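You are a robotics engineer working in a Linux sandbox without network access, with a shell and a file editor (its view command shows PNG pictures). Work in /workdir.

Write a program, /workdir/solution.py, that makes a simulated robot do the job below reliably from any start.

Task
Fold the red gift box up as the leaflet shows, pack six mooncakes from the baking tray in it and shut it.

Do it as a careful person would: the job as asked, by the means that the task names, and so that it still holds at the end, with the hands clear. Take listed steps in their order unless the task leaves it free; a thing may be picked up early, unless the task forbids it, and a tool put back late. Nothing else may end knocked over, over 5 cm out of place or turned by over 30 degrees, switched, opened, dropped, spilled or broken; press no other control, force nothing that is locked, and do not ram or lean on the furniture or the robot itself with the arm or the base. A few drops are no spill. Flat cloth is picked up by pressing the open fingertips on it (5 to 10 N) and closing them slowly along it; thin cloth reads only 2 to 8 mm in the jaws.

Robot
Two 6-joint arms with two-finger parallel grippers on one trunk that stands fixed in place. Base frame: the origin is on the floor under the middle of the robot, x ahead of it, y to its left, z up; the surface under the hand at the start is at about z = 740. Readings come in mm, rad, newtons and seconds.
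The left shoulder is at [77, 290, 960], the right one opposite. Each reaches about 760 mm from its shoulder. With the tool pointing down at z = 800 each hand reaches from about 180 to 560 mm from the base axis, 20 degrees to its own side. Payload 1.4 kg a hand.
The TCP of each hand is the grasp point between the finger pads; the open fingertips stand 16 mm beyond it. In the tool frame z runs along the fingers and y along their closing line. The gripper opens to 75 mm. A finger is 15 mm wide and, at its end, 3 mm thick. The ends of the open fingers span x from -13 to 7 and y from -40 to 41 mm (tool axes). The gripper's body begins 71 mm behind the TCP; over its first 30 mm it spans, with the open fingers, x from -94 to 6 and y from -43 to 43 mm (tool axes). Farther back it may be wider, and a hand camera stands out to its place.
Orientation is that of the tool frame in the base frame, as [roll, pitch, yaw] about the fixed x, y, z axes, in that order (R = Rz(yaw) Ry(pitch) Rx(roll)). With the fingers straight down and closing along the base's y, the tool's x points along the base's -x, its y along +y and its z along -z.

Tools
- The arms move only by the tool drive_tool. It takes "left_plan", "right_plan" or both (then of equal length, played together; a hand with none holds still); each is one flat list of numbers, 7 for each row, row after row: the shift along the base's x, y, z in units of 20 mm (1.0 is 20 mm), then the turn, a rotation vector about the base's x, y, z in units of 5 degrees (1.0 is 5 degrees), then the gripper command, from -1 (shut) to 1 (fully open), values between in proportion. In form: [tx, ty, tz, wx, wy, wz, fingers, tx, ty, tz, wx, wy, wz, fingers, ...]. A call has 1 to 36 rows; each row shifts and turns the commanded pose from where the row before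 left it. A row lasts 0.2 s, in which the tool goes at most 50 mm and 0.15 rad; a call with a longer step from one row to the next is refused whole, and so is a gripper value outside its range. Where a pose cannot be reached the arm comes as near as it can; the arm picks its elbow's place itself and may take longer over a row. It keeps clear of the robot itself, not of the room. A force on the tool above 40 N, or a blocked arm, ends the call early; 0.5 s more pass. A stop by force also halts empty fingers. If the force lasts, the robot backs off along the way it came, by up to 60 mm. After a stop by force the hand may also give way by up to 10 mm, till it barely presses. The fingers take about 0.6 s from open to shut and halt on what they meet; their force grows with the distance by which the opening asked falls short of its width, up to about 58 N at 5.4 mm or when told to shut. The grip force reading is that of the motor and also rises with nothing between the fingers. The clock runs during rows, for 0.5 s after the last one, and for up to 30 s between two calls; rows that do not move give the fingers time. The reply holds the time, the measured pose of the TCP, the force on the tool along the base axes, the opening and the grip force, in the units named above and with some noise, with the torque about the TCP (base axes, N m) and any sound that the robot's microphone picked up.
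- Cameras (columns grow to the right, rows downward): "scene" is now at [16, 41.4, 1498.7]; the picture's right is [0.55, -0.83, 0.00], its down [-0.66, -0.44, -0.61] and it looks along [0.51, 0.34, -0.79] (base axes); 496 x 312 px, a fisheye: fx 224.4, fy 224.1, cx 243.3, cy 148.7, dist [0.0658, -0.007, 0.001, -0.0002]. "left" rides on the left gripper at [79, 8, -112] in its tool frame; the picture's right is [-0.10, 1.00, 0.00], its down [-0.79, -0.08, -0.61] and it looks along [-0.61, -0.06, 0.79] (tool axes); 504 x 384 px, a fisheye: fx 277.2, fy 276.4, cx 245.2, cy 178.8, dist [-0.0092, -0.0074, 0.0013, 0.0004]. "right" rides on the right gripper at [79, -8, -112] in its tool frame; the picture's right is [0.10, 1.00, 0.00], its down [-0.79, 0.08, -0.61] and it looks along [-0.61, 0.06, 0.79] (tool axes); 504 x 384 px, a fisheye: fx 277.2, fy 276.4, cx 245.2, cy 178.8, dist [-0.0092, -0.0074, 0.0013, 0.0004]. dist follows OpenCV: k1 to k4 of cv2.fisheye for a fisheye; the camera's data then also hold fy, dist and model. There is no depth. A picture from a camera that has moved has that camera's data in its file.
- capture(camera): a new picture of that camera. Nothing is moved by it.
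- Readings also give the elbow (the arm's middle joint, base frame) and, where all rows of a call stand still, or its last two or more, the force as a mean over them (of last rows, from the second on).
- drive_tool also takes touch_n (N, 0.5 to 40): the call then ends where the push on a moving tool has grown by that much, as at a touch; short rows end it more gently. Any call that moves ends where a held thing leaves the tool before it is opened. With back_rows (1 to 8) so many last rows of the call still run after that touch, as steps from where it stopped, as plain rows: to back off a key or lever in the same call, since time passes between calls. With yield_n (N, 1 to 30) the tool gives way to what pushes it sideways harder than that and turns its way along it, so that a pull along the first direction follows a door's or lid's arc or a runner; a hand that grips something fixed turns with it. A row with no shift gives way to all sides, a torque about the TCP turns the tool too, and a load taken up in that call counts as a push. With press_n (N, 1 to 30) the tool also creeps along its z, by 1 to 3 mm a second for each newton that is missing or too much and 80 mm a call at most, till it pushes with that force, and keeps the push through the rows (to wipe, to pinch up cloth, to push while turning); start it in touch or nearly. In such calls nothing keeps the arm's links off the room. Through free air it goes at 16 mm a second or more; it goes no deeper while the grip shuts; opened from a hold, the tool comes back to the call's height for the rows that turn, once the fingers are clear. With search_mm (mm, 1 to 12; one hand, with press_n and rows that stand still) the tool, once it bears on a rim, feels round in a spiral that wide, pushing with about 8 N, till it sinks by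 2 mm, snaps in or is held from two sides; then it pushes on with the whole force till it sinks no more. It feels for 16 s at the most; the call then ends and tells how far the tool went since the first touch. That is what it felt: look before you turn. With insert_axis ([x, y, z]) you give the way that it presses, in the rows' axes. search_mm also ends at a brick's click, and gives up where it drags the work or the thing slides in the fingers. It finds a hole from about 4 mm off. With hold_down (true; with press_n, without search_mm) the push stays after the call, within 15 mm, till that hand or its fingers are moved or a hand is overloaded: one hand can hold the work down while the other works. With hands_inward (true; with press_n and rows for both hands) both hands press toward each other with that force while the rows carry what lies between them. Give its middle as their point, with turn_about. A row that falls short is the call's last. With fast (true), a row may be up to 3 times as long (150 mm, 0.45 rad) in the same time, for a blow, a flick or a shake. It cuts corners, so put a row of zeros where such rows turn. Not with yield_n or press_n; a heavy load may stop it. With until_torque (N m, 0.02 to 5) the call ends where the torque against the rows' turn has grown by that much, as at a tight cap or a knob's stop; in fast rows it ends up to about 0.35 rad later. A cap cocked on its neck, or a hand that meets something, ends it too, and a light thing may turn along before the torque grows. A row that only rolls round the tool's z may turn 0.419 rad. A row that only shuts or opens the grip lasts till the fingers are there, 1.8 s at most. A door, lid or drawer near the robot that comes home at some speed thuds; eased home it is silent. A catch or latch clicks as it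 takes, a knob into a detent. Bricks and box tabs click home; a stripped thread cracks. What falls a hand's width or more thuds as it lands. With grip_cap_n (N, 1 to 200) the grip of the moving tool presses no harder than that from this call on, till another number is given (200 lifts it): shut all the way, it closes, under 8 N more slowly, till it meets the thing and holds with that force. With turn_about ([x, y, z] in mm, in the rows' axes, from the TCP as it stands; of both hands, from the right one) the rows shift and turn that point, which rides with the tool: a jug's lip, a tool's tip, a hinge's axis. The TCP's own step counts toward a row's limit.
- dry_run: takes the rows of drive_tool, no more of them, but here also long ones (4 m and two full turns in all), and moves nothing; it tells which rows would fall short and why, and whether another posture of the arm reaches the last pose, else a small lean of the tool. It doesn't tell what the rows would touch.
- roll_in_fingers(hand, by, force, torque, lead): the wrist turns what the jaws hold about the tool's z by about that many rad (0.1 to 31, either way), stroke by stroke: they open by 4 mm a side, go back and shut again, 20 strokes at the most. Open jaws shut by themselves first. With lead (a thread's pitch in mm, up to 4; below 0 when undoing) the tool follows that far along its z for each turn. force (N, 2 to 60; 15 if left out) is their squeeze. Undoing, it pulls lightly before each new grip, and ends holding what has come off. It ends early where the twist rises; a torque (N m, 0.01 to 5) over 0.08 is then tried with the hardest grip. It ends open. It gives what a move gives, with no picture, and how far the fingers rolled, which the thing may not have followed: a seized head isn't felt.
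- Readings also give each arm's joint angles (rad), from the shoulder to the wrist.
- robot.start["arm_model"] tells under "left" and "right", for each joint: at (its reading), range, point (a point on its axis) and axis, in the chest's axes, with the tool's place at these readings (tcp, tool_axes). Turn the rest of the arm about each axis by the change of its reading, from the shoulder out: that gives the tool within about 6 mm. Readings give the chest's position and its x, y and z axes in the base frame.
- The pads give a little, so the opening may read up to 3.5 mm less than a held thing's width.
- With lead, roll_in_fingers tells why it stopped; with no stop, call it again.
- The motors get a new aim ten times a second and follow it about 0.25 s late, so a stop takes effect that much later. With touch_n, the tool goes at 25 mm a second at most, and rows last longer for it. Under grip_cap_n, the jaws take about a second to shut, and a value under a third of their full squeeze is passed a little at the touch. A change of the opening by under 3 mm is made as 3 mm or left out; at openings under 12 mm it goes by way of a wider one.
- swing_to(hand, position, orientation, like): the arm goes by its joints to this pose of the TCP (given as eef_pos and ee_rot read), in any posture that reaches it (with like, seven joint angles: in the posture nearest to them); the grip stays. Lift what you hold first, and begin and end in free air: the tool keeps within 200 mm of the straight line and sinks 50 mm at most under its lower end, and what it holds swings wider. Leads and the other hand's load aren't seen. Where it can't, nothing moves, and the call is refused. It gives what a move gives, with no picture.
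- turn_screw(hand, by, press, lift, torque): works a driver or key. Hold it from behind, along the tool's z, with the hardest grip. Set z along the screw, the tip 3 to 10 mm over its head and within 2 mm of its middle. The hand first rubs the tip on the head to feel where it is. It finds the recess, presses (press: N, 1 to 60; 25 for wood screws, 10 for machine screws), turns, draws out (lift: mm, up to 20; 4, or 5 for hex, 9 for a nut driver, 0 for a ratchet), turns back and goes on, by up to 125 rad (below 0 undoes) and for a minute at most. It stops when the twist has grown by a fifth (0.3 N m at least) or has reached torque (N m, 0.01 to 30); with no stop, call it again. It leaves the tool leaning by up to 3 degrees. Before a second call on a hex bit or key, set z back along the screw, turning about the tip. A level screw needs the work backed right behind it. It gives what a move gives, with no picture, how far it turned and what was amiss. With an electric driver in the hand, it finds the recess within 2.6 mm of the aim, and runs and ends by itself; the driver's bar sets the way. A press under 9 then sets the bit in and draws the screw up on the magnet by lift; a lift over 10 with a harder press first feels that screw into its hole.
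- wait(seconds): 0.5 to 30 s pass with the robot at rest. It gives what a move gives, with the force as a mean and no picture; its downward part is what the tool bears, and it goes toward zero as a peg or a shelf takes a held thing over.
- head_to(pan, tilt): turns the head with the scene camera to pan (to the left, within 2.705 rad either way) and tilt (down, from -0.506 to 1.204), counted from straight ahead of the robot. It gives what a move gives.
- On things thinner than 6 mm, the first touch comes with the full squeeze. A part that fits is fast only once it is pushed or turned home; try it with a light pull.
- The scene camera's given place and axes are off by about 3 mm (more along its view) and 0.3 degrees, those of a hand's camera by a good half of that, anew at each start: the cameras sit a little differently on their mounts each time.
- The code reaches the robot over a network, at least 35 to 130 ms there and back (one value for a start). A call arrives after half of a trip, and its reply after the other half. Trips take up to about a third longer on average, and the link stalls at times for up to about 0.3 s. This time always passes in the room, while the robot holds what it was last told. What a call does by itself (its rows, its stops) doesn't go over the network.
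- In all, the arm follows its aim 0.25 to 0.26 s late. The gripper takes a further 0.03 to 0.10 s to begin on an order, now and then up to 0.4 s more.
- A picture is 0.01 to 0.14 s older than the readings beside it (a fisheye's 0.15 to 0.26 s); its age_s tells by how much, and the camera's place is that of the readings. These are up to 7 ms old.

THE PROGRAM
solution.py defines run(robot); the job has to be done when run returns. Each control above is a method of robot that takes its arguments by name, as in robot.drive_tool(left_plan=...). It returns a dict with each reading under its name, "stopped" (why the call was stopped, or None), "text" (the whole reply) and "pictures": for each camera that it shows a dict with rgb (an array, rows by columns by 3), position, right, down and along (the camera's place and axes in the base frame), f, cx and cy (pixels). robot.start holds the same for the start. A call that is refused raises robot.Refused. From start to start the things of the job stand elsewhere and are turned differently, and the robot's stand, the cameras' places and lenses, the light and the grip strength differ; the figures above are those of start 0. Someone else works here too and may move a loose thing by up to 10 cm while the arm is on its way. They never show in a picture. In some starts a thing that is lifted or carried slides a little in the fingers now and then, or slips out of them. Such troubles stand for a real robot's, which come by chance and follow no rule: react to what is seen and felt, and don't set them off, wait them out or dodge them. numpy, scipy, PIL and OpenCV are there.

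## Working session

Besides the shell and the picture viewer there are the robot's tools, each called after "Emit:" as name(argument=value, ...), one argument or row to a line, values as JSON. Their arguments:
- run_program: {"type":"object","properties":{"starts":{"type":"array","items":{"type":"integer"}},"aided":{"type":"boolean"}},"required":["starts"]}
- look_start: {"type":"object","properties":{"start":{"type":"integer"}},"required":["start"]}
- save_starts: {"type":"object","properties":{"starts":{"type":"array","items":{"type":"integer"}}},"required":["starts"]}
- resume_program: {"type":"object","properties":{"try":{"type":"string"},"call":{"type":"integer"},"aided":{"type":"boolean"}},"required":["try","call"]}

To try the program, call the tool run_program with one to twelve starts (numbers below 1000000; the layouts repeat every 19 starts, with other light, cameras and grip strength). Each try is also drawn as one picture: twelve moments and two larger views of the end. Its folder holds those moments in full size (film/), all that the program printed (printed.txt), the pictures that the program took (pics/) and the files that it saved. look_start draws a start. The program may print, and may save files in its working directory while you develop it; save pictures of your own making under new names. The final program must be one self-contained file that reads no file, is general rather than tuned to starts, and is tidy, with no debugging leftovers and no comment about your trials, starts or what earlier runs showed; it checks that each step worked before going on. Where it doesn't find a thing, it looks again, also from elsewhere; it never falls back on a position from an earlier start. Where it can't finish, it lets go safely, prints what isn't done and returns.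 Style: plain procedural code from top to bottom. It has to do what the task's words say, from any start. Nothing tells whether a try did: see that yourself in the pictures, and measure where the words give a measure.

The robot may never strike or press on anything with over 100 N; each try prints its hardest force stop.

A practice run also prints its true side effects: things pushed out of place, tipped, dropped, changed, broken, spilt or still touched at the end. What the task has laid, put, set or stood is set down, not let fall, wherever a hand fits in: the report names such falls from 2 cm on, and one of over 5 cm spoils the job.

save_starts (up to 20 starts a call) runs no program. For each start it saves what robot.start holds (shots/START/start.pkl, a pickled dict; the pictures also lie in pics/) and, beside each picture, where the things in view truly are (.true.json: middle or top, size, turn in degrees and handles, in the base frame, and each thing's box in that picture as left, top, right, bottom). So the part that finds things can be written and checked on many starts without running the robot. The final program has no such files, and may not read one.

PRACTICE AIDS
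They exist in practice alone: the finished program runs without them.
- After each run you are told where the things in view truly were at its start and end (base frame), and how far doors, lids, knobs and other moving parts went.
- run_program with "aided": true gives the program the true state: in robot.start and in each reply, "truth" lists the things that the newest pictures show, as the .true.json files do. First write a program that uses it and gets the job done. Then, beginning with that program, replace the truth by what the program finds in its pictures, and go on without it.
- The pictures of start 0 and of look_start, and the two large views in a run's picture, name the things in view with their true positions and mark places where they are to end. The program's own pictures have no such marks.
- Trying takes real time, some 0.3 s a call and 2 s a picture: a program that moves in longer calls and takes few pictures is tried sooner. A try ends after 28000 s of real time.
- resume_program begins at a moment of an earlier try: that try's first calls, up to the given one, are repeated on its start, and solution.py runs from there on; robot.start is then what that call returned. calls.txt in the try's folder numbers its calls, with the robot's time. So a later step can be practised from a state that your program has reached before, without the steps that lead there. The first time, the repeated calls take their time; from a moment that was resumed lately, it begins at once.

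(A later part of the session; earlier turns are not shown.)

```bash
cd /workdir/src; cat p3_move.py p5_plan.py
```

```text
# ---------------------------------------------------------------- moving

LAG = np.array([0.22, 0.72, 0.55, 0.6, 0.58, 0.45])      # degrees that friction holds each joint back
GIVE = np.array([0.72, 0.72, 0.72, 5.7, 5.7, 5.7])      # degrees that each joint yields per N m


def step_to(tool, gap=None, push=(0, 0, 0), speed=110, angles=None, then=None, cost=0, guessed=False, held=0):
    """A waypoint: true tool pose, opening, force to press with there (N), speed on the way (mm/s), the creases that
    have changed by then, a function of the hand to call on arrival, how ill the pose suits its purpose, and whether
    the force is only a guess at what it takes to get there."""
    return SimpleNamespace(tool=tool, gap=gap, push=np.array(push, float), speed=speed, angles=angles or {}, then=then,
                           cost=cost, guessed=guessed, width=max(gap or 0, held))


def joints_to_reach(hand, tool):
    """The joint readings at which the tool truly has this pose."""
    arm, hidden = S.arm[hand], S.mean[ARMS[hand]]
    q = joints_for(arm, tool)
    for _ in range(2):
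        read = chain(arm, q)[0]
        q = joints_for(arm, nudged(tool, difference(read, true_tool(arm, q, read, S.sense[hand], hidden))))
    return q


def aim_for(hand, q, sense, push):
    """The pose to command so that the soft arm comes to rest at q, pressing with this force."""
    arm = S.arm[hand]
    tool, points, axes = chain(arm, q)
    torque = np.cross(axes, carry(tool, TIP * Z) - points) @ push / 1000
    return within_range(arm, q + LAG * sense + (1 + FLEX) * GIVE * torque)


def within_range(arm, q):
    return chain(arm, np.clip(q, np.maximum(arm.range[:, 0] + 1.2, (-180, -180, 17, -180, -180, -180)), arm.range[:, 1] - 1.2))[0]


def rows_through(hand, waypoints, counts):
    """Commanded poses and openings, one for each row, along the waypoints."""
    last = S.goal[hand] or step_to(tool_pose(hand))
    q, sense, gap, rows = read_joints(hand), S.sense[hand].copy(), S.gap[hand], []
    for point, count in zip(waypoints, counts):
        step, gap_end = difference(point.tool, last.tool), gap if point.gap is None else point.gap
        for t in np.arange(1, count + 1) / count:
            before, q = q, joints_to_reach(hand, nudged(last.tool, t * step))
            sense = np.clip(sense + (q - before) / 0.15, -1, 1)
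            rows.append((aim_for(hand, q, sense, last.push + t * (point.push - last.push)), gap + t * (gap_end - gap)))
        last, gap = point, gap_end
    return rows


def play(rows, **options):
    """Play rows of commanded poses and openings, given for one hand or both.  Returns how many were played in full."""
    steps = {}
    for hand, sequence in rows.items():
        poses = [S.aim[hand]] + [aim for aim, _ in sequence]
        steps[hand] = [difference(b, a) for a, b in zip(poses, poses[1:])]
    plans, sources = {hand: [] for hand in rows}, []
    for i in range(len(steps[hand])):
        pieces = int(max(max(np.linalg.norm(s[i][:3]) / 48, np.linalg.norm(s[i][3:]) / 8.3) for s in steps.values())) + 1
        sources += [i] * pieces
        for hand in rows:
            opening = np.clip(rows[hand][i][1] / 37.5 - 1, -1, 1)
            plans[hand] += [[*(steps[hand][i][:3] / 20 / pieces), *(steps[hand][i][3:] / 5 / pieces), opening]] * pieces
    for first in range(0, len(sources), 36):
        act("drive_tool", **{h + "_plan": np.ravel(p[first:first + 36]).tolist() for h, p in plans.items()}, **options)
        if S.now["stopped"] or "out of reach" in S.now["text"]:
            for hand in HANDS if S.now["stopped"] else rows:
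                S.aim[hand] = read_pose(hand)
                S.gap[hand] = S.gap[hand] if hand in S.holding or S.now[hand + "_grip_force"] > 2 else S.now[hand + "_finger_gap"]
            trace("drive", S.now, rows)  #D
            row = re.search(r"row (\d+)", S.now["stopped"] or "")
            return sources[min(first + (int(row[1]) - 1 if row else 0), len(sources) - 1)]
    for hand, sequence in rows.items():
        S.aim[hand], S.gap[hand] = sequence[-1]
    trace("drive", S.now, rows)  #D
    return len(steps[hand])


def send(rows, **options):
    """Play rows, and tell whether they ran to their end.  Card that slips off fingers which were not meant to hold it
    ends a call, too; then both hands take up their work again."""
    idle = {hand: (S.aim[hand], S.gap[hand]) for hand in HANDS}
    for _ in range(4):
        count, played = len(next(iter(rows.values()))), play(rows, **options)
        stop = S.now["stopped"] or ""
        if played == count:
            return True
        if "left the tool" not in stop or any(f"({hand} hand)" in stop for hand in S.holding):
            break
        rows, options = {hand: rows.get(hand, [idle[hand]] * count)[played:] for hand in HANDS}, {}
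    S.goal = {hand: None if stop or hand in rows else goal for hand, goal in S.goal.items()}
    return False


def move(paths, **options):
    """Take one hand or both through their waypoints, in step with each other."""
    counts = []
    for i in range(len(next(iter(paths.values())))):
        need = 1
        for hand, path in paths.items():
            last = path[i - 1] if i else S.goal[hand] or step_to(tool_pose(hand))
            step = difference(path[i].tool, last.tool)
            gap = next((p.gap for p in path[:i][::-1] if p.gap is not None), S.gap[hand])
            squeeze = 0 if path[i].gap is None else abs(path[i].gap - gap)
            far = max(np.linalg.norm(step[:3]), 3.2 * np.linalg.norm(step[3:]), squeeze, 2 * np.linalg.norm(path[i].push - last.push))
            need = max(need, int(np.ceil(far / (0.2 * path[i].speed))))
        counts.append(need)
    rows = {hand: rows_through(hand, path, counts) for hand, path in paths.items()}
    for hand, path in paths.items():
        S.goal[hand] = path[-1]
    return send(rows, **options)


def allowed(hand, path):
    """Ask the robot whether it would play a path, with the other arm where it is."""
    aims = [S.aim[hand]] + [aim for aim, _ in rows_through(hand, path, [1] * len(path))][:36]
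    rows = [[*(difference(b, a) / (20, 20, 20, 5, 5, 5)), -1] for a, b in zip(aims, aims[1:])]
    text = ask("dry_run", **{hand + "_plan": np.ravel(rows).tolist()})["text"]
    if "fall short" in text: log('DRY', text[:200])  #D
    return "fall short" not in text


def go(hand, *waypoints, **options):
    return move({hand: list(waypoints)}, **options)


def tip_error(hand, point):
    return carry(tool_pose(hand), TIP * Z) - carry(point.tool, TIP * Z)


def got_there(hand):
    """Whether the hand has reached its waypoint, rather than landed on something."""
    return bool(np.linalg.norm(tip_error(hand, S.goal[hand])) < 11)


def settle(hand):
    """In free air: creep joint by joint until the tool is where it was sent."""
    arm, goal = S.arm[hand], S.goal[hand]
    for _ in range(4):
        if np.linalg.norm(tip_error(hand, goal) * (1, 1, 0.4)) < 1.5:
            return
        q = read_joints(hand)
        aimed = joints_for(arm, S.aim[hand])
        error = joints_to_reach(hand, goal.tool) - q
        lead = aimed - q
        against = np.maximum(0.55 * LAG - lead * np.sign(error), 0)
        ahead = aimed + np.where(np.abs(error) > 0.06, error + against * np.sign(error), 0)
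        send({hand: [(within_range(arm, ahead), S.gap[hand])] * 2})

# ---------------------------------------------------------------- planning

def hand_spheres():
    """The shut gripper as spheres in the tool frame: centre, radius, and the finger (1, -1, 0) each belongs to."""
    spheres = []
    for z, count in ((15, 2), (9, 2), (2, 3), (-5, 3), (-13, 3), (-23, 4), (-35, 4), (-50, 4)):
        r = np.interp(z, (-50, -13, 15), (11, 3.5, 1))
        for x in np.linspace(np.interp(z, (-50, -13, 15), (-62, -28, -6)) + r, 6 - r, count):
            spheres += [(x, s * r, z, r, s) for s in (1, -1)]
    spheres += [(x, y, -78, 17, 0) for x in (-79, -56, -32, -9) for y in (-28, 0, 28)]
    spheres += [(x, y, z, 5, 0) for x in (-90, 2) for y in (-39, 39) for z in (-67, -90)]
    spheres += [(-44, 0, -125, 38, 0), (81, 0, -117, 28, 0), (45, 0, -122, 14, 0), (15, 0, -127, 12, 0)]
    spheres = np.array(spheres, float)
    return spheres[:, :3], spheres[:, 3], spheres[:, 4]


HAND_CENTRES, HAND_RADII, FINGER = hand_spheres()
RADII = np.r_[HAND_RADII, 38, 37, 35, 42, [47.0] * 12]
FINGER_ENDS = 34
ROOM_WANTED, ROOM_NEEDED = 14.0, 2.0


def block(place, size, cylinder=False):
    """An obstacle: the inverse of its middle's pose, half its size, and whether it is round."""
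    return inverse(place), np.array(size) / 2, cylinder


def cake_block(foot, width):
    return block(pose(place=foot + CAKE_HEIGHT / 2 * Z), (width, width, CAKE_HEIGHT), True)


BODY = [block(pose(place=(29, 0, 850)), (300, 900, 24)), block(pose(place=(0, 0, 1000)), (200, 160, 1400))]
PANEL_BLOCKS = [(pose(place=(*(p.outline.min(0) + p.outline.max(0)) / 2, CARD / 2)), (*np.ptp(p.outline, axis=0), CARD))
                for p in PANELS.values()]


def box_blocks(angles):
    """The panels and the packed cakes as obstacles, with these changes to the box as it is believed."""
    key = (*np.round(shape_with(angles), 1), *S.packed)
    if key not in S.blocks:
        places = placed_panels(key[BOX], key[BENDS])
        S.blocks[key] = [block(place @ middle, size) for place, (middle, size) in zip(places, PANEL_BLOCKS)]
        S.blocks[key] += [cake_block(carry(places[0], (*spot, CARD)), CAKE_WIDTH - 4) for spot in S.packed]
    return S.blocks[key]


def arm_spheres(hand, tools, gaps):
    """For each tool pose, the centres of the spheres that make up gripper and arm; the upper arm's come last."""
    arm = S.arm[hand]
    q = np.radians(joints_for(arm, tools))[:, :, None]
    local = HAND_CENTRES + np.multiply.outer(np.broadcast_to(gaps, len(tools)), FINGER / 2)[..., None] * Y
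    gripper = local @ tools[:, :3, :3].transpose(0, 2, 1) + tools[:, None, :3, 3]
    out = np.cos(q[:, 0]) * X - arm.side * np.sin(q[:, 0]) * Y
    pitch = q[:, 1:4].sum(1)
    wrist = tools[:, :3, 3] - HAND * tools[:, :3, 2] - HAND_SIDE * tools[:, :3, 0]
    cuff = wrist - WRIST * (np.sin(pitch) * out + np.cos(pitch) * Z)
    shoulder = arm.base + SHOULDER * out
    elbow = shoulder + UPPER_ARM * (np.sin(q[:, 1]) * out + np.cos(q[:, 1]) * Z)
    crank = elbow + CRANK * (np.sin(q[:, 1] + q[:, 2]) * Z - np.cos(q[:, 1] + q[:, 2]) * out)
    outward = np.sin(pitch) * Z - np.cos(pitch) * out
    motor = [wrist + 69 * outward, 0.3 * wrist + 0.7 * cuff + 37 * outward]
    links = [motor, np.linspace(wrist, cuff, 3)[:2], np.linspace(cuff, crank, 6), np.linspace(elbow, shoulder, 6)]
    return np.concatenate([gripper, np.concatenate(links).transpose(1, 0, 2)], 1)


def distances(centres, blocks, radii=RADII):
    """From each sphere, by default those of an arm, to each obstacle."""
    places, halves, cylinders = (np.array(a) for a in zip(*blocks))
    local = (centres @ places[:, :3, :3].reshape(-1, 3).T).reshape(*centres.shape[:-1], len(blocks), 3) + places[:, :3, 3]
    local[..., cylinders, :2] = np.linalg.norm(local[..., cylinders, :2], axis=-1, keepdims=True) * (1, 0)
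    return np.linalg.norm(np.maximum(np.abs(local) - halves, 0), axis=-1) - radii[:, None]


def apart(first, second, radii=(RADII, RADII)):
    """The least distance between two sets of spheres, for each pose."""
    square = (first ** 2).sum(-1)[..., None] + (second ** 2).sum(-1)[..., None, :] - 2 * first @ np.swapaxes(second, -1, -2)
    return (np.sqrt(np.maximum(square, 0)) - radii[0][:, None] - radii[1]).min((-2, -1))


def room_from_robot(centres):
    """How far an arm stays from the robot's body, and its gripper from its own upper arm."""
    count = len(HAND_RADII)
    return np.minimum(distances(centres, BODY)[:, :-3].min((1, 2)), apart(centres[:, :count], centres[:, -6:], (HAND_RADII, RADII[-6:])))


def room_from_things(centres, angles, touched):
    """How far an arm stays from the table and all on it.  The fingers' ends are free to touch the named things."""
    names = ["table", *PANELS, *["packed cake"] * len(S.packed), *S.things]
    blocks = [block(pose(place=(0, 0, TABLE - 500)), (4000, 4000, 1000)), *box_blocks(angles), *S.things.values()]
    gaps = distances(centres, blocks)
    near = [name in touched for name in names]
    gaps[..., :FINGER_ENDS, near] = np.inf
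    gaps[..., :np.count_nonzero(FINGER), near] += 8
    return gaps.min((1, 2))


def cramped(changes):
    """A penalty for the box, with these changes, touching the things round it or leaving the table."""
    shape = shape_with(changes)
    places = placed_panels(shape[BOX], shape[BENDS])
    if any(cv2.pointPolygonTest(S.table, tuple(corner[:2]), False) < 0 for corner in carry(places[0], CUBE * (60, 75, 0))):
        return np.inf
    points = rim_points(places)
    things = [thing for name, thing in S.things.items() if name not in S.cakes or not in_box(S.cakes[name])]
    return np.maximum(1 - distances(points, BODY + things, np.zeros(1)).min(1) / 10, 0).sum()


def in_box(foot):
    return np.all(np.abs(carry(inverse(box_pose()), foot)[:2]) < (70, 95))


def note_table():
    """All that is known of the table is that it reaches wherever things lie at the start."""
    points = [rim_points(placed_panels(S.mean[BOX], S.mean[BENDS]))]
    points += [carry(inverse(place), 0.9 * half * CUBE) for place, half, _ in S.things.values()]
    S.table = cv2.convexHull(np.vstack(points)[:, :2].astype(np.float32))


def arm_now(hand):
    """An arm's spheres where it is, and where it is told to be."""
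    return [arm_spheres(hand, tool[None], S.now[hand + "_finger_gap"]) for tool in (tool_pose(hand), S.aim[hand])]


def review(hand, path, touched):
    """Rate a path: its penalty for tight spots, and the arm's spheres along it, as they are and as they are aimed."""
    arm = S.arm[hand]
    q = joints_for(arm, np.array([p.tool for p in path]))
    spare = slack(arm, q).min()
    if spare < 5 or np.abs(np.diff(q, axis=0)).max() > 60:
        return None
    room, real = np.inf, []
    for last, point in zip(path[:1] + path, path):
        step = difference(point.tool, last.tool)
        shares = np.linspace(1, 0, int(np.linalg.norm(step * (1, 1, 1, 2, 2, 2)) / 16) + 1, endpoint=False)
        real.append(arm_spheres(hand, np.array([nudged(last.tool, t * step) for t in shares]), point.width))
        room = min(room, room_from_things(real[-1][:None if point.angles == last.angles else 1], point.angles, touched).min())
        if room < ROOM_NEEDED:
            return None
    real = np.concatenate(real)
    aims = np.array([aim_for(hand, joints, 0, p.push) for joints, p in zip(q, path)])
    aimed = arm_spheres(hand, aims, [p.width for p in path])
    spare = min(spare, slack(arm, joints_for(arm, aims)).min() + 3.5)
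    room = min(room, room_from_robot(real).min() - 5, room_from_robot(aimed).min() - 8)
    if spare < 5 or room < ROOM_NEEDED:
        return None
    return SimpleNamespace(penalty=1.5 * max(ROOM_WANTED - room, 0) + max(14 - spare, 0), spheres=(real, aimed), path=path)


def crowding(first, second):
    """The penalty for two arms coming close, each given as it is and as it is aimed."""
    room = min(apart(a, b).min() for a, b in zip(first, second))
    return np.inf if room < 8 else max(25 - room, 0)


def other(hand):
    return HANDS[1 - HANDS.index(hand)]


def choose(choices, touched, holds=None):
    """The best of the choices (cost, function that gives a path), for either hand.  With holds, choices of the same
    kind for the other hand, also the best hold that leaves room for it.  Returns cost, hand, stroke and hold.
    After setbacks, other choices than the best get their chance."""
    S.blocks, best, held = {}, (np.inf, None, None, None), {}
    holds = holds and sorted(holds, key=lambda choice: choice[0])
    resting = {hand: [arm_spheres(hand, RESTS[hand][None], 75)] * 2 for hand in HANDS}
    chance = np.random.default_rng(S.setbacks)
    choices = [(cost + chance.uniform(0, 8 * max(S.setbacks - 1, 0)), stroke) for cost, stroke in choices]
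    for cost, stroke in sorted(choices, key=lambda choice: choice[0]):
        if cost >= best[0] - 4:
            break
        path = stroke()
        for hand in HANDS:
            work = review(hand, path, touched)
            if work and not holds:
                best = min(best, (cost + work.penalty + crowding(work.spheres, resting[other(hand)]), hand, stroke, None), key=lambda b: b[0])
            for i, (hold_cost, hold) in enumerate(holds if work and holds else ()):
                total = cost + work.penalty + hold_cost
                if total >= best[0] - 2:
                    break
                if (hand, i) not in held:
                    held[hand, i] = review(other(hand), hold(), HELD)
                if held[hand, i] and total + held[hand, i].penalty < best[0]:
                    pressing = [spheres[-1:] for spheres in held[hand, i].spheres]
                    total += held[hand, i].penalty + crowding(work.spheres, pressing)
                    if total < best[0] and all(room_from_things(pressing[0], p.angles, HELD) > 4 for p in path):
                        best = (total, hand, stroke, hold)
    return best


LEANS = [(0, 0)] + [(lean, way) for lean in (10, 20, 30, 40, 50) for way in np.arange(0, 360, 600 / lean)]
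ROTATIONS = np.array([turn(turn(Z, way)[0], lean) @ turn(Z, spin) @ DOWN for lean, way in LEANS for spin in range(0, 360, 20)])
TURNS = np.degrees(np.arccos(np.clip((np.einsum("aij,bij->ab", ROTATIONS, ROTATIONS) - 1) / 2, -1, 1)))
JOINT_WEIGHTS = np.array([1, 1, 1, 0.5, 0.5, 0.4])


def fitting(hand, point, touched):
    """Of a waypoint's many orientations, those that a hand can take: their index, own cost, cost of tightness,
    the gripper's middle and the weighted joint angles."""
    q = joints_for(S.arm[hand], point.tool)
    spare, own = slack(S.arm[hand], q), point.cost + (1 + point.tool[:, 2, 2]) * 25
    index = np.flatnonzero((spare > 7) & (own < 45))
    centres = arm_spheres(hand, point.tool[index], point.width)
    room = np.minimum(room_from_things(centres, point.angles, touched), room_from_robot(centres) - 12)
    tight = np.maximum(ROOM_WANTED - room, 0) ** 2 / 2 + np.maximum(16 - spare[index], 0) ** 2 / 3
    facts = index, own[index], tight, centres[:, :len(HAND_RADII)].mean(1), q[index] * JOINT_WEIGHTS
    return [fact[room > ROOM_NEEDED + 1] for fact in facts]


def steered(stroke, touched):
    """Choices for a stroke that may take another orientation at each waypoint: for either hand the cheapest sequence
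    of orientations, found by dynamic programming, and such as keep the hand more to its own side."""
    points, choices = stroke(repeat(ROTATIONS)), []
    whim = (ROTATIONS * np.random.default_rng(S.setbacks).normal(size=(3, 3))).sum((1, 2)) * 3 * max(S.setbacks - 1, 0)
    for hand in HANDS:
        side, stages = S.arm[hand].side * Y, [fitting(hand, point, touched) for point in points]
        for aside in (0 * X, side, side + X, side - X) if all(len(stage[0]) for stage in stages) else ():
            total, trail, last, joints = np.zeros(len(stages[0][0])), [], stages[0][0], stages[0][4]
            for index, own, tight, middle, q in stages:
                ways = total[:, None] + np.where(TURNS[np.ix_(last, index)] < 27, (cdist(joints, q) / 5) ** 2, np.inf)
                total, last, joints = ways.min(0) + own + whim[index] + tight - 0.5 * middle @ aside, index, q
                trail.append(ways.argmin(0))
            pick, rots, cost = total.argmin(), [], 0
            for (index, own, *_), back in zip(stages[::-1], trail[::-1]):
                rots, cost, pick = [ROTATIONS[index[pick]]] + rots, cost + own[pick] / len(stages), back[pick]
            if np.isfinite(total.min()):
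                choices.append((cost, partial(stroke, rots)))
    return choices


def route(hand, tool, gap):
    """Waypoints through free air from where the hand is to a pose: straight by the joints, or by a detour."""
    arm, neighbour = S.arm[hand], arm_now(other(hand))
    start, end = joints_for(arm, tool_pose(hand)), joints_for(arm, tool)

    def room(q):
        centres = arm_spheres(hand, np.array([chain(arm, joints)[0] for joints in q]), max(gap, S.gap[hand]))
        return np.min([room_from_things(centres, {}, ()), room_from_robot(centres), *(apart(centres, n) - 5 for n in neighbour)])
    needed = min(25, room([start, end]) - 3)
    chance = np.random.default_rng(0)
    for spread in np.linspace(0, 40, 300):
        vias = np.linspace(start, end, 4) + spread * np.outer((0, 1, 1, 0), chance.normal(size=6) - 0.6 * np.eye(6)[1])
        q = np.vstack([np.linspace(a, b, int(np.abs((b - a) * JOINT_WEIGHTS).max() / 3) + 2)[1:] for a, b in zip(vias, vias[1:])])
        if slack(arm, q).min() > min(3, slack(arm, start) - 1) and room(q) > needed:
            return [step_to(chain(arm, joints)[0], gap, speed=220) for joints in q[::-1][::3][::-1]]
    raise Interrupted(f"the {hand} hand finds no free way")


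def travel(hand, tool, gap):
    S.holding.discard(hand)
    if not go(hand, *route(hand, tool, gap), step_to(tool, gap), grip_cap_n=200):
        raise Interrupted(f"the {hand} hand was stopped on its way")


def press_to(hand, point, fix):
    """Go to a waypoint whose force is only a guess.  The force and the aim are corrected, in fix, until the fingertip
    neither lags nor strays.  Tells whether it has come near."""
    way = unit(point.push)
    for _ in range(3):
        if not go(hand, step_to(shifted(point.tool, fix.offset), point.gap, fix.gain * point.push, point.speed, point.angles)):
            return False
        pushing, idle = (carry(aim_for(hand, read_joints(hand), 0, share * fix.gain * point.push), TIP * Z) for share in (1, 0))
        error = tip_error(hand, point)
        ahead, astray = error @ way, error - (error @ way) * way
        fix.gain = np.clip(fix.gain * np.clip(1 - 0.8 * ahead / max((pushing - idle) @ way, 6), 0.7, 1.35), 0.4, 1.8)
        fix.offset = np.clip(fix.offset - (fix.offset @ way) * way - 0.6 * astray, -9, 9)
        if ahead > -4.5 and np.linalg.norm(astray) < 7:
            break
    return ahead > -20


def follow(hand, path):
    """Run along a path and do what its waypoints ask for on arrival.  Where that tells more of the box's place, the
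    rest of the path goes with it.  Tells whether all of it was done."""
    fix, batch, origin = SimpleNamespace(gain=0.85, offset=np.zeros(3)), [], inverse(box_pose())
    for point, after in zip(path, path[1:] + [None]):
        point = SimpleNamespace(**{**vars(point), "tool": box_pose() @ origin @ point.tool})
        batch.append(point)
        if S.stepwise == 1 and not (point.then or point.guessed) and len(path) > 5: point.then = lambda hand: True  #D
        if point.then or point.guessed or not after or after.guessed:
            arrived = press_to(hand, point, fix) if point.guessed else go(hand, *batch)
            if not arrived or (point.then and point.then(hand) is False):
                return False
            batch = []
    return True
```

```bash
cd /workdir/src; cat p6_strokes.py
```

```text
# ---------------------------------------------------------------- strokes

RESTS = {"left": pose(turn(Z, 25) @ DOWN, (280, 410, 1000)), "right": pose(turn(Z, -5) @ DOWN, (300, -320, 1000))}
SIDES = {"left": 1, "right": -1}
HELD = ("table", *PANELS)
STIFFNESS = 1.1      # N mm that it takes to fold 1 mm of crease
CREASE_LENGTHS = {"side": 147, "ear": 46, "front": 203, "top": 198, "inner": 198, "back": 203, "lid": 194, "flap": 184, "wing": 131}


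def moment(crease):
    return STIFFNESS * CREASE_LENGTHS[crease.split()[-1]]


def pointing(along, closing):
    """The tool's orientation with its fingers along one direction, closing as nearly as can be along another."""
    z = unit(along)
    x = unit(np.cross(closing, z))
    return np.column_stack([x, np.cross(z, x), z])


def on_box(rot, point, place, gap, push=(0, 0, 0), **more):
    """A waypoint given in the box frame: this point of the tool is to be at that place.  rot may be an array of them."""
    box, tool = box_pose(), np.tile(np.eye(4), (*rot.shape[:-2], 1, 1))
    tool[..., :3, :3], tool[..., :3, 3] = rot, place - rot @ point
    return step_to(box @ tool, gap, np.array(push, float) @ box[:3, :3].T, **more)


def backed_off(point, by, speed=140):
    """A waypoint in free air, shifted from another."""
    return step_to(shifted(point.tool, by), point.gap, speed=speed, angles=point.angles)


def lowest_corner(rot, y):
    """The point of a fingertip's edge, this far from the tool's middle, that is nearest to the table."""
    return np.array([-6 * np.clip(8 * rot[2, 0], -1, 1), y, TIP])


def panel_at(panel, angles):
    return panel_poses({**bends(), **angles})[panel]


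def lever(crease, angles, place):
    """How a place of the box moves as a crease bends, in mm for each rad."""
    frame = panel_at(crease, angles)
    return np.cross(frame[:3, :3] @ PANELS[crease].axis, place - carry(frame, PANELS[crease].pivot))


def hold_path(spot, rot, force, brace, flattened):
    """Press a panel onto the table with the shut fingers, which may flatten some creases."""
    def at(z, push=(0, 0, 0), **more):
        return on_box(rot, lowest_corner(rot, 0), np.r_[spot, z], 0, push, angles=flattened, **more)
    return [at(100), at(12, speed=60 if flattened else 100), at(CARD, speed=30), at(CARD, -force * Z, speed=60), at(CARD, np.r_[brace, -force], speed=60)]


FLOOR_SPOTS = [(u, v) for u in (-42, 0, 42) for v in (-66, 0, 66)]


def holds(force, best, brace=(0, 0), spots=FLOOR_SPOTS, **flattened):
    """Ways to hold the box down, near the best spot if there is room."""
    leans = [(0, 0)] + [(lean, way) for lean in (14, 28, 40) for way in range(0, 360, 45)]
    return [(np.hypot(u - best[0], v - best[1]) / 12 + (lean / 12) ** 2,
             partial(hold_path, (u, v), turn(turn(Z, way)[0], lean) @ turn(Z, spin) @ DOWN, force, brace, flattened))
            for u, v in spots for lean, way in leans for spin in range(0, 360, 45)]


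def in_wall(wall, spot):
    """The middle of an upright wall's thickness at a spot of the blank.  The front wall is double."""
    return carry(panel_at(wall, {wall: 90}), np.r_[spot, CARD / 2 + 3.5 * (wall == "front")])


def wall_grips(walls, pitches):
    """Ways to pinch one of these upright walls from above: cost, wall, spot and the tool's orientation."""
    grips = []
    for wall in walls:
        s = SIDES.get(wall.split()[0], 0)
        spots, across = ([(u, s * 118) for u in (-35, -10, 15, 35)], Y) if s else ([(-94, v) for v in (-60, -20, 20, 60)], X)
        grips += [((pitch / 18) ** 2, wall, spot, turn(across, pitch) @ pointing(-Z, flip * across)) for spot in spots for pitch in pitches for flip in (1, -1)]
    return grips


def standing_walls():
    angles = bends()
    return [name + " side" for name in SIDES if angles[name + " side"] > 60] + ["front"] * int(angles["front"] > 78)


def clamp_path(wall, spot, rot, force):
    """Pinch a standing wall, which sets it upright, and press the box onto the table by it."""
    place = in_wall(wall, spot)

    def at(gap, back=0, push=(0, 0, 0), **more):
        return on_box(rot, (TIP + back) * Z, place, gap, push, **more)
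    return [at(50, 85), at(50, speed=70, then=squeeze), at(0), at(0, 0, -force * Z, speed=60, angles={wall: 90})]


def clamps(force):
    """Ways to hold the box by a wall; best by one that leans outward."""
    return [(cost + np.clip(bends()[wall] - 74, 0, 10), partial(clamp_path, wall, spot, rot, force))
            for cost, wall, spot, rot in wall_grips(standing_walls(), range(-36, 37, 12))]


def lift_path(crease, panel, rim, inward, rot, grip, top):
    """Start a crease: the pad of one finger slides along the table against a panel's cut edge and takes it up by
    friction.  If the panel does not hang on the crease, the whole blank tilts up about it."""
    gap, down, hinge = 34, -6 * Z, PANELS[crease]
    sense = 1 if panel in with_children(crease) else -1
    pad = lowest_corner(rot, -np.sign(rot[:, 1] @ inward) * gap / 2)
    rim = carry(panel_at(panel, {}), np.r_[rim, 0]) * (1, 1, 0)
    pull = 1.8 * moment(crease) / np.linalg.norm(lever(crease, {}, rim))

    def at(place, push=(0, 0, 0), along=0, **more):
        return on_box(turn(hinge.axis, sense * along) @ rot, pad, place, gap, push, **more)

    def raised(angle, share):
        bend = about(hinge.pivot, hinge.axis, sense * angle)
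        changes = tipped(crease, angle) if sense < 0 else {crease: angle}
        push = grip * bend[:3, :3] @ inward + share * pull * bend[:3, 2]
        return at(carry(bend, rim), push, 0.85 * max(angle - 8, 0), speed=40 + 1.5 * angle, angles=changes)
    outside, rest = rim - 6 * inward, 0.5 * (top - 20)
    path = [at(outside + 70 * Z), at(outside + 9 * Z, speed=100), at(outside - Z, speed=25),
            at(outside, down, speed=40, then=partial(rests_on, level=0)),
            at(rim, down + 3 * inward, speed=25), at(rim, down + (grip + 1) * inward, speed=40)]
    path += [raised(angle, min(angle / 10, 1)) for angle in (0, 3, 8, 16, 24, 32, top)]
    path[-1].then = partial(keep_still, seconds=1)
    path += [raised(angle, 0) for angle in np.linspace(top, rest, 4)[1:]]
    loose = backed_off(path[-1], -14 * box_pose()[:3, :3] @ inward, 40)
    return path + [loose, backed_off(loose, 60 * Z)]


def lifts(crease, rims, grip, top):
    """Ways to start a crease, at any of these places: cost, panel, place on its rim, and the direction onto it."""
    return [(cost + (pitch / 14) ** 2,
             partial(lift_path, crease, panel, rim, inward, turn(np.cross(inward, Z), 11) @ turn(inward, pitch) @ pointing(-Z, flip * inward), grip, top))
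            for cost, panel, rim, inward in rims for pitch in range(-40, 41, 10) for flip in (1, -1)]


def tipped(crease, angle, raised=0):
    """What changes when the box tips up about a crease whose panel stays on the table."""
    hinge = PANELS[crease]
    middle = carry(box_pose() @ about(hinge.pivot, hinge.axis, -angle), np.zeros(3)) + raised * Z
    return {crease: angle, **dict(zip(("roll", "pitch", "x", "y", "z"), (*(-angle * hinge.axis[:2]), *middle)))}


def tilt_path(crease, wall, spot, rot, top):
    """Start a crease with the table's help: pinch a side wall hard and tip the box up about the crease."""
    hinge, place = PANELS[crease], in_wall(wall, spot)

    def at(angle, gap, back=0, **more):
        bend, raised = about(hinge.pivot, hinge.axis, -angle), min(angle / 4, 5)
        changes = {**tipped(crease, angle, raised), wall: 90}
        return on_box(bend[:3, :3] @ rot, (TIP + back) * Z, carry(bend, place) + raised * Z, gap, angles=changes, **more)
    path = [at(0, 44, 90), at(0, 44, speed=70, then=squeeze)]
    path += [at(angle, 0, speed=70) for angle in np.linspace(0, top, 6)[1:]]
    path[-1].then = partial(keep_still, seconds=3)
    path += [at(angle, 0, speed=70) for angle in np.linspace(top, 0, 5)[1:]]
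    path += [at(0, 44), at(0, 44, 75)]
    path[-1].angles = {crease: 0.55 * (top - 20)}
    return path


def contact(crease, panel, angles, rim, inward, rot, overlap, finger=0):
    """Where a fingertip must be to bear on a panel's outer face, reaching over a place of its rim, and the force that
    folds the crease from there.  A finger that stands steeper than the panel bears on the rim with its flank."""
    def part(vectors, direction, least):
        return np.maximum(vectors @ direction, least)[..., None]
    frame = panel_at(panel, angles)
    edge, normal, across, along = carry(frame, np.r_[rim, 0]), frame[:3, 2], frame[:3, :3] @ inward, rot[..., 2]
    steep = part(along, -normal, 0)
    way = np.where(steep, along, across)
    tip = edge + way * np.minimum(overlap / np.hypot(steep, part(way, across, 0.4)), (edge[2] - 1.5) / part(way, -Z, 0.01))
    press = unit(normal * part(along, across, 0.05) + across * steep)
    used = FINGER * finger >= abs(finger) if finger else FINGER != 0
    points = (HAND_CENTRES[used] - TIP * Z) @ np.swapaxes(rot, -1, -2) + (tip - edge)[..., None, :]
    depths = [(points @ d + HAND_RADII[used]) / part(press, d, 0.01) for d in (normal, across)]
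    tip = tip - press * np.minimum(*depths).max(-1, keepdims=True)
    push = unit(press + 0.35 * normal)
    arm = (lever(crease, angles, np.where(steep, edge, tip)) * push).sum(-1, keepdims=True)
    return tip, push * np.minimum(moment(crease) / np.maximum(arm, 1), 9)


def overhang(rot, normal):
    """By how much the shut fingers, 29 mm up, stand out beyond their tips in a direction."""
    reach = (normal @ rot) @ HAND_CENTRES.T + HAND_RADII
    return reach[..., HAND_CENTRES[:, 2] == -13].max(-1) - reach[..., HAND_CENTRES[:, 2] == 15].max(-1)


def sweep_path(crease, rim, inward, pushes, by_tip, fixed, rots):
    """Fold a crease by pushing its panel with the shut fingers, then let it spring back.  Each push is given by how far
    the fingers reach over the rim, early and late, the angles that it goes to and springs back to, its number of steps, and the seconds
    that it is held.  Each waypoint has its own orientation.  by_tip asks that the fingers' flanks stay off the rim."""
    rots, start, path = iter(rots), bends()[crease], []

    def at(angle, share=1, away=0, up=0, **more):
        rot, angles = next(rots), {**fixed, crease: angle}
        tip, push = contact(crease, crease, angles, rim, inward, rot, np.interp(angle, (15, 60), overlap))
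        tip = tip - away * unit(push * (1, 1, 0.2))
        tip[..., 2] = np.maximum(tip[..., 2], 1 + 6 * abs(rot[..., 2, 0])) + up
        normal = panel_at(crease, angles)[:3, 2]
        askew = np.degrees(np.maximum(np.arccos(np.clip(unit(push) @ normal, -1, 1)), 0.85 * np.arcsin(np.clip(overhang(rot, normal) / 36, 0, 1))))
        cost = np.max(share) * (np.maximum(overhang(rot, normal) + 3, 0) / 1.8 if by_tip else askew / 10) ** 2
        return on_box(rot, TIP * Z, tip, 0, share * push, angles=angles, cost=cost, **more)
    for overlap, top, rest, steps, seconds in pushes:
        path += [at(start, 0, 13, up, speed=140) for up in (80, 45, 10) if not path]
        path += [at(start, 0, 13, speed=40, then=got_there), at(start, np.array([0.5, 0.5, 0]), speed=40)]
        path += [at(angle, speed=70, guessed=True) for angle in np.linspace(start, top, steps + 1)[1:]]
        path += [at(top, guessed=True, then=partial(keep_still, seconds=seconds))] if seconds else []
        path += [at(angle, 0, speed=90) for angle in np.linspace(top, rest, steps // 2 + 1)[1:-1]] + [at(rest, 0, 13, speed=90)]
        start = rest
    return path + [at(start, 0, 13, up, speed=140) for up in (35, 70)]


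def keep_still(hand, seconds):
    if seconds:
        act("wait", seconds=seconds)
        log('wait', tstr())  #D


LOCKED = {"front": 90, "top": 84, "inner": 96, "left side": 90, "right side": 90, "left front ear": 90, "right front ear": 90}


def lock_path(v, rot):
    """Raise the front wall and roll its inner wall over the ears with the leading finger.  The other finger comes to
    stand just behind the wall.  Then press the double wall home."""
    finger = np.sign(rot[0, 1])
    front, top, inner = start = [max(bends()[name], 0) for name in ("front", "top", "inner")]

    def at(front, top, inner, share=1, away=0, overlap=19, **more):
        angles, fold = {"front": front, "top": top, "inner": inner}, top + inner
        crease = "front" if front < 90 or fold < start[1] + start[2] + 1 else "top" if top < 90 or inner <= start[2] else "inner"
        tip, push = contact(crease, "inner", angles, (-179, v), X, rot, np.interp(front, (25, 70), (24, overlap)), finger)
        tip = tip - away * unit(push)
        gap = np.interp(fold, (15, 75), (14, 62)) if crease != "inner" else min(tip[0] + 78 + np.interp(fold, (90, 120), (22, 10)), 62)
        push = share * push * (crease != "inner", 1, 1) + np.interp(fold, (45, 75), (0, 2.5)) * min(share, 1) * X
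        return on_box(rot, np.array([0, finger * gap / 2, TIP]), tip, gap, push, angles=angles, speed=60, **more)

    def down(overlap, share=1):
        return [at(90, 90, angle, share, overlap=overlap, guessed=True) for angle in (inner + 15, inner + 30)]

    def roll_on(hand):
        """Ears that were pushed inward may lie under the inner wall: ease off so that they spring back, and press anew."""
        for overlap in (15, 11):
            if tip_in_box(hand)[2] > 40:
                follow(hand, [at(90, 50, inner, 0, overlap=overlap), at(90, 70, inner, 0.5, overlap=overlap),
                              at(90, 90, inner, overlap=overlap, guessed=True), *down(overlap, 1.4)])
        return bool(tip_in_box(hand)[2] < 40) and set_opening(hand, 27)
    first = at(*start, 0, 14)
    path = [backed_off(first, -60 * first.tool[:3, 2]), first, at(*start, 0.4)]
    path += [at(angle, top, inner, guessed=True) for angle in np.linspace(front, 90, int(abs(90 - front) / 16) + 2)[1:]]
    path += [at(90, angle, inner, guessed=True) for angle in range(15, 91, 15) if angle > top + 5] + down(19)
    path[-1].then = roll_on
    path += [on_box(rot, TIP * Z, np.array([-66.5, v, z]), 27, -11 * Z, speed=40, angles={**LOCKED, "inner": 60}) for z in (30, 10)]
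    path[-1].then = squeeze_home
    return path + press_path(v, rot)[1:]


def press_path(v, rot):
    """Squeeze the double wall so that its tabs stand over their slots, draw them in by sliding down it, and press on
    its top so that they click."""
    def at(z, gap, down=0, **more):
        return on_box(rot, TIP * Z, np.array([-73, v, z]), gap, -down * Z, angles=LOCKED, **more)
    path = [at(100, 40), at(25, 26, speed=60, then=partial(squeeze, force=13)), at(8, 0, 24, speed=50), at(8, 0, speed=60),
            at(8, 26, speed=60), at(68, 26, then=partial(set_opening, gap=4))]
    return path + [at(54, 4, speed=30), at(54, 4, 20, speed=50, then=partial(keep_still, seconds=0.5)), at(54, 4), at(85, 4)]


def squeeze_home(hand):
    """Squeeze the double wall until its two layers meet; between squeezes the fingers slide deeper."""
    goal, last = S.goal[hand], np.inf
    for more in (3, 6, 9, 9):
        if not squeeze(hand):
            return False
        gap = S.now[hand + "_finger_gap"]
        if gap < 10.5 or 13.5 > gap > last - 0.7:
            box_may_have_moved(5)
            learn(lambda: tip_in_box(hand)[0] + 73, 1.5)
            return set_opening(hand, 22)
        last = gap
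        if not (set_opening(hand, gap + 9) and go(hand, step_to(goal.tool, push=goal.push - more * Z))):
            return False
    return False


def set_opening(hand, gap):
    S.holding.discard(hand)
    return send({hand: [(S.aim[hand], gap)] * 3}, grip_cap_n=200)


def squeeze(hand, force=200):
    """Shut the fingers with this force where the hand is."""
    shut = send({hand: [(S.aim[hand], 0)] * 7}, grip_cap_n=force)
    S.holding.add(hand)
    return shut


def twist_path(crease, panel, spot, rot, course, hold, opening, slip=0):
    """Pinch a panel at a spot and carry it through a course of a crease's angles, then back to where it will rest.
    rot is the tool's orientation as it would be on the flat blank.  With slip, the pinch is light, and the panel makes
    that share of its turn between the fingers."""
    grasp, rest = pose(rot, np.r_[spot, CARD / 2] - TIP * rot[:, 2]), max(0.55 * (course[-1] - 12), bends()[crease])
    axis = (box_pose() @ panel_at(crease, {}))[:3, :3] @ PANELS[crease].axis

    def at(angle, gap, back=0, **more):
        tool = nudged(box_pose() @ panel_at(panel, {crease: angle}) @ grasp, np.r_[0, 0, 0, -slip * (angle - course[0]) * axis])
        return step_to(shifted(tool, -back * tool[:3, 2]), gap, angles={crease: angle}, **more)
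    path = [at(course[0], opening, 70), at(course[0], opening, speed=70, then=partial(squeeze, force=9 if slip else 200))]
    path += [at(angle, 0) for angle in course[1:]]
    path[-1].then = partial(keep_still, seconds=hold)
    return path + [at(angle, 0) for angle in np.linspace(course[-1], rest, 6)[1:]] + [at(rest, 30), at(rest, 30, 60)]


def at_place(place):
    """The changes that put the box at an x, y and yaw."""
    return dict(zip(("x", "y", "yaw"), place))


def on_the_way(target, share):
    return at_place(box_place() * (1 - share) + share * np.array(target))


def drag_path(rot, way):
    """Slide the flat blank along a way, with both open fingertips pressing on its floor.  They slip as they go."""
    start = box_pose() @ pose(rot, CARD * Z - rot @ lowest_corner(rot, 0))
    friction = 3.5 * unit(way)

    def at(share, up=0, push=(0, 0, 0), **more):
        changes = on_the_way(box_place() + way, share)
        return step_to(shifted(start, (1.4 * share - 0.2) * way + up * Z), 70, push, angles=changes, **more)
    path = [at(0, 95), at(0, 10), at(0, speed=30), at(0, 0, -9 * Z, speed=60)]
    path += [at(share, 0, friction - 9 * Z, speed=60) for share in (0.25, 0.5, 0.75, 1)]
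    return path + [at(1, 0, -9 * Z), at(1, speed=60), at(1, 20, speed=60), at(1, 95)]


BLANK_MIDDLE, BLANK_RADIUS = 55 * X, 145


def shoved(rim, inward, angle):
    """How the flat blank moves as a push on its rim turns it: about a point beyond its middle."""
    return about(BLANK_MIDDLE + BLANK_RADIUS ** 2 / np.cross(rim - BLANK_MIDDLE, inward)[2] * np.cross(Z, inward), Z, angle)


def shoved_place(rim, inward, angle):
    return np.r_[(box_pose() @ shoved(rim, inward, angle))[:2, 3], box_place()[2] + angle]


def shove_path(rim, inward, rot, angle):
    """Turn the flat blank: the shut fingers slide along the table and push its cut edge."""
    def at(share, away=2, up=0, down=0, along=0, **more):
        motion = shoved(rim, inward, share * angle)
        return on_box(motion[:3, :3] @ rot, lowest_corner(rot, 0), carry(motion, rim - away * inward) + up * Z, 0,
                      along * motion[:3, :3] @ inward - down * Z, angles=at_place(shoved_place(rim, inward, share * angle)), **more)
    path = [at(0, 9, 80), at(0, 9, 9, speed=100), at(0, 9, -1, speed=25), at(0, 9, down=5, speed=40)]
    path += [at(share, down=5, along=3, speed=50) for share in np.linspace(0, 1, 5)]
    return path + [at(1, down=5), at(1, 3, speed=60), at(1, 9, 10, speed=60), at(1, 9, 80)]


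def shift_path(wall, spot, rot, target):
    """Slide the box to another pose (x, y, yaw), pinching a standing wall at this spot; rot is the tool's in the wall's frame."""
    grasp = panel_at(wall, {}) @ pose(rot, np.r_[spot, CARD / 2] - TIP * rot[:, 2])

    def at(share, gap, back=0, **more):
        changes = on_the_way(target, share)
        return step_to(box_pose(shape_with(changes)[BOX]) @ grasp @ pose(place=-back * Z), gap, angles=changes, **more)
    path = [at(0, 44, 90), at(0, 44, speed=70, then=partial(squeeze, force=15))]
    return path + [at(share, 0, speed=60) for share in (0.25, 0.5, 0.75, 1)] + [at(1, 44), at(1, 44, 80)]


CAKE_GRIP = 2.0      # N that hold a cake without a dent
SLOTS, WAYSIDE = [(-26, 57), (34, 57), (-26, -57), (34, 0), (34, -57), (-26, 0)], (18, 0)


def over_cake(rot, foot, gap, up=0, **more):
    """A waypoint with the fingers round a cake that stands on this point (base frame), or so far above that."""
    tool = np.tile(np.eye(4), (*rot.shape[:-2], 1, 1))
    tool[..., :3, :3], tool[..., :3, 3] = rot, foot + (15 + up) * Z - 10 * rot[..., 2]
    return step_to(tool, gap, **more)


def cake_path(name, slot, first, second):
    """Take a cake with the first orientation and set it into a slot of the box with the second."""
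    start, end = S.cakes[name], carry(box_pose(), (*slot, CARD))
    swing, way, carried = to_rotvec(second @ first.T), np.linalg.norm(end - start), partial(over_cake, gap=None, held=CAKE_WIDTH)
    path = [over_cake(first, start, 72, 75), over_cake(first, start, 66, 32, speed=80, then=settle),
            over_cake(first, start, 66, speed=50, then=take_cake), carried(first, start, up=38, speed=70)]
    for t in np.linspace(0, 1, 7)[1:]:
        foot = start + t * (end - start)
        outside = np.max(np.abs(carry(inverse(box_pose()), foot)[:2]) - (80, 103))
        path.append(carried(from_rotvec(t * swing) @ first, foot, up=38 if outside > 35 + way / 6 else 64, speed=130))
    return path + [carried(second, end, up=60), carried(second, end, up=30, speed=60), carried(second, end, speed=35, then=release_cake),
                   over_cake(second, end, 55, 30, speed=60, held=0), over_cake(second, end, 55, 80)]


def take_cake(hand):
    """Close gently on a cake, and tell whether it is between the fingers."""
    if set_opening(hand, 54) and squeeze(hand, CAKE_GRIP) and holds_cake(hand):
        return True
    open_gently(hand, 62)
    return False


def holds_cake(hand):
    return hand in S.holding and 40 < S.now[hand + "_finger_gap"] < 52


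def open_gently(hand, gap):
    """Open the fingers, keeping the limit on their force until they are open."""
    S.holding.discard(hand)
    return send({hand: [(S.aim[hand], gap)] * 5})


def release_cake(hand):
    settle(hand)
    return holds_cake(hand) and open_gently(hand, 55)


PROPPED = 63      # the lid's angle at which the back wall is propped


def handed_over(start):
    """The lid's angle at which one hand takes it from the other."""
    return max(34, start[1] + 8)


def swing_path(v, start, rots):
    """Hook the flap, and pull the back wall upright and the lid over.  The last two waypoints let go."""
    rots, (back, lid, flap) = iter(rots), start

    def at(crease, angles, share=1, away=0, up=0, **more):
        rot, angles = next(rots), dict(zip(("back", "lid", "flap"), angles))
        tip, push = contact(crease, "flap", angles, (311, v), -X, rot, 16)
        cost = (np.maximum(overhang(rot, panel_at("flap", angles)[:3, 2]) + 3, 0) / (1.8 if angles["lid"] > 25 else 7)) ** 2
        return on_box(rot, TIP * Z, tip - away * unit(push * (1, 1, 0.2)) + up * Z, 0, share * push, angles=angles, cost=cost, **more)
    path = [at("back", start, 0, 14, up, speed=speed) for up, speed in ((70, 140), (35, 140), (0, 70))]
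    path += [at("back", (back + t * (90 - back), lid + 6 * t, flap + 8 * t), t, speed=70, guessed=t > 0) for t in np.linspace(0, 1, 6)]
    path += [at("lid", (90, angle, flap + 8), speed=70, guessed=True) for angle in np.linspace(lid + 6, handed_over(start), 3)[1:]]
    return path + [at("lid", (90, handed_over(start) + 4, flap + 8), 0, up=up) for up in (22, 50)]


def tuck_path(v, rot, start):
    """Take the lid over with one finger on the flap and lower it.  With the back wall propped, after the sixth
    waypoint, that finger pushes the flap in behind the front wall while the other keeps the lid down and presses it home."""
    finger, spot, rest = -np.sign(rot[0, 1]), np.array([293, v, 0]), start[2]
    across, rising = -finger * rot[:, 1], panel_at("lid", {"back": 90, "lid": 70})
    gap = (carry(panel_at("flap", {"back": 90, "lid": 70, "flap": 110}), spot) - rising[:3, 3]) @ rising[:3, 2] / -(across @ rising[:3, 2])
    corner = lowest_corner(rot, finger * gap / 2)

    def at(lid, flap, share=1, by=(0, 0, 0), **more):
        angles = {"back": 90, "lid": lid, "flap": flap}
        place = carry(panel_at("flap", angles), spot)
        arms = [lever(name, angles, place) for name in ("lid", "flap")]
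        push = np.linalg.solve([*arms, Y], [moment("lid") * (1.3 if lid <= PROPPED else 1.6), moment("flap") * min((flap - rest) / 65, 0.8), 0])
        return on_box(rot, corner, place + by, gap, share * push, angles=angles, **more)

    def on_top(u, z, lid, down=0, **more):
        angles = {"back": 90, "lid": lid, "flap": 100 if lid < 90 else 92}
        return on_box(rot, corner * (1, -1, 1), np.array([u, v, z]), gap, -down * Z, angles=angles, **more)
    path = [at(handed_over(start), rest + 8, 0, (0, 0, up), speed=speed) for up, speed in ((55, 140), (15, 90))]
    path += [at(lid, rest + 8, speed=60, guessed=True) for lid in np.linspace(handed_over(start) + 4, PROPPED, 4)]
    path += [at(lid, flap, speed=70, guessed=True) for lid, flap in ((64, 108), (68, 118), (73, 118), (78, 116))]
    return path + [on_top(-58, 76, 80, 3, speed=40), on_top(-58, 52, 90, 4, speed=40),
                   on_top(-58, 52, 90, 7, speed=40, then=partial(keep_still, seconds=4)), on_top(-58, 52, 90), on_top(-64, 100, 90, speed=60)]


def pat_path(v, rot):
    """Press the shut lid down near its front edge."""
    def at(z, down=0, **more):
        return on_box(rot, lowest_corner(rot, 0), np.array([-55, v, z]), 0, -down * Z, angles={"back": 90, "lid": 90}, **more)
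    return [at(135), at(80), at(52, speed=30), at(52, 8, speed=40, then=partial(keep_still, seconds=3)), at(52), at(115, speed=60)]


def prop_path(v, rot, rest):
    """Stand the open fingers firmly on the table, so that their straight edges touch the back wall's top from behind."""
    rise = rot[:, 2] * 46 / rot[2, 2]
    place = np.array([78.5 - rise[0], v - rise[1], 30 * abs(rot[2, 1])])

    def at(back, z, push=(0, 0, 0), **more):
        return on_box(rot, np.array([6, 0, TIP]), place + (back, 0, z), 60, push, angles={"back": 90, "lid": PROPPED, "flap": rest + 8}, **more)
    return [at(30, 75), at(12, 25), at(4, 10, speed=60), at(-2, 4, speed=30), at(-2, 0, speed=30), at(-2, 0, -18 * Z, speed=60)]


def props(v, rest):
    """Ways to prop the back wall."""
    return [(abs(aside) / 6 + (lean / 6) ** 2 + (roll / 6) ** 2, partial(prop_path, v + aside, turn(Y, -lean) @ turn(X, roll) @ DOWN, rest))
            for aside in (0, -15, 15) for lean in (2, 8, 14) for roll in (0, -10, 10, -20, 20)]
```

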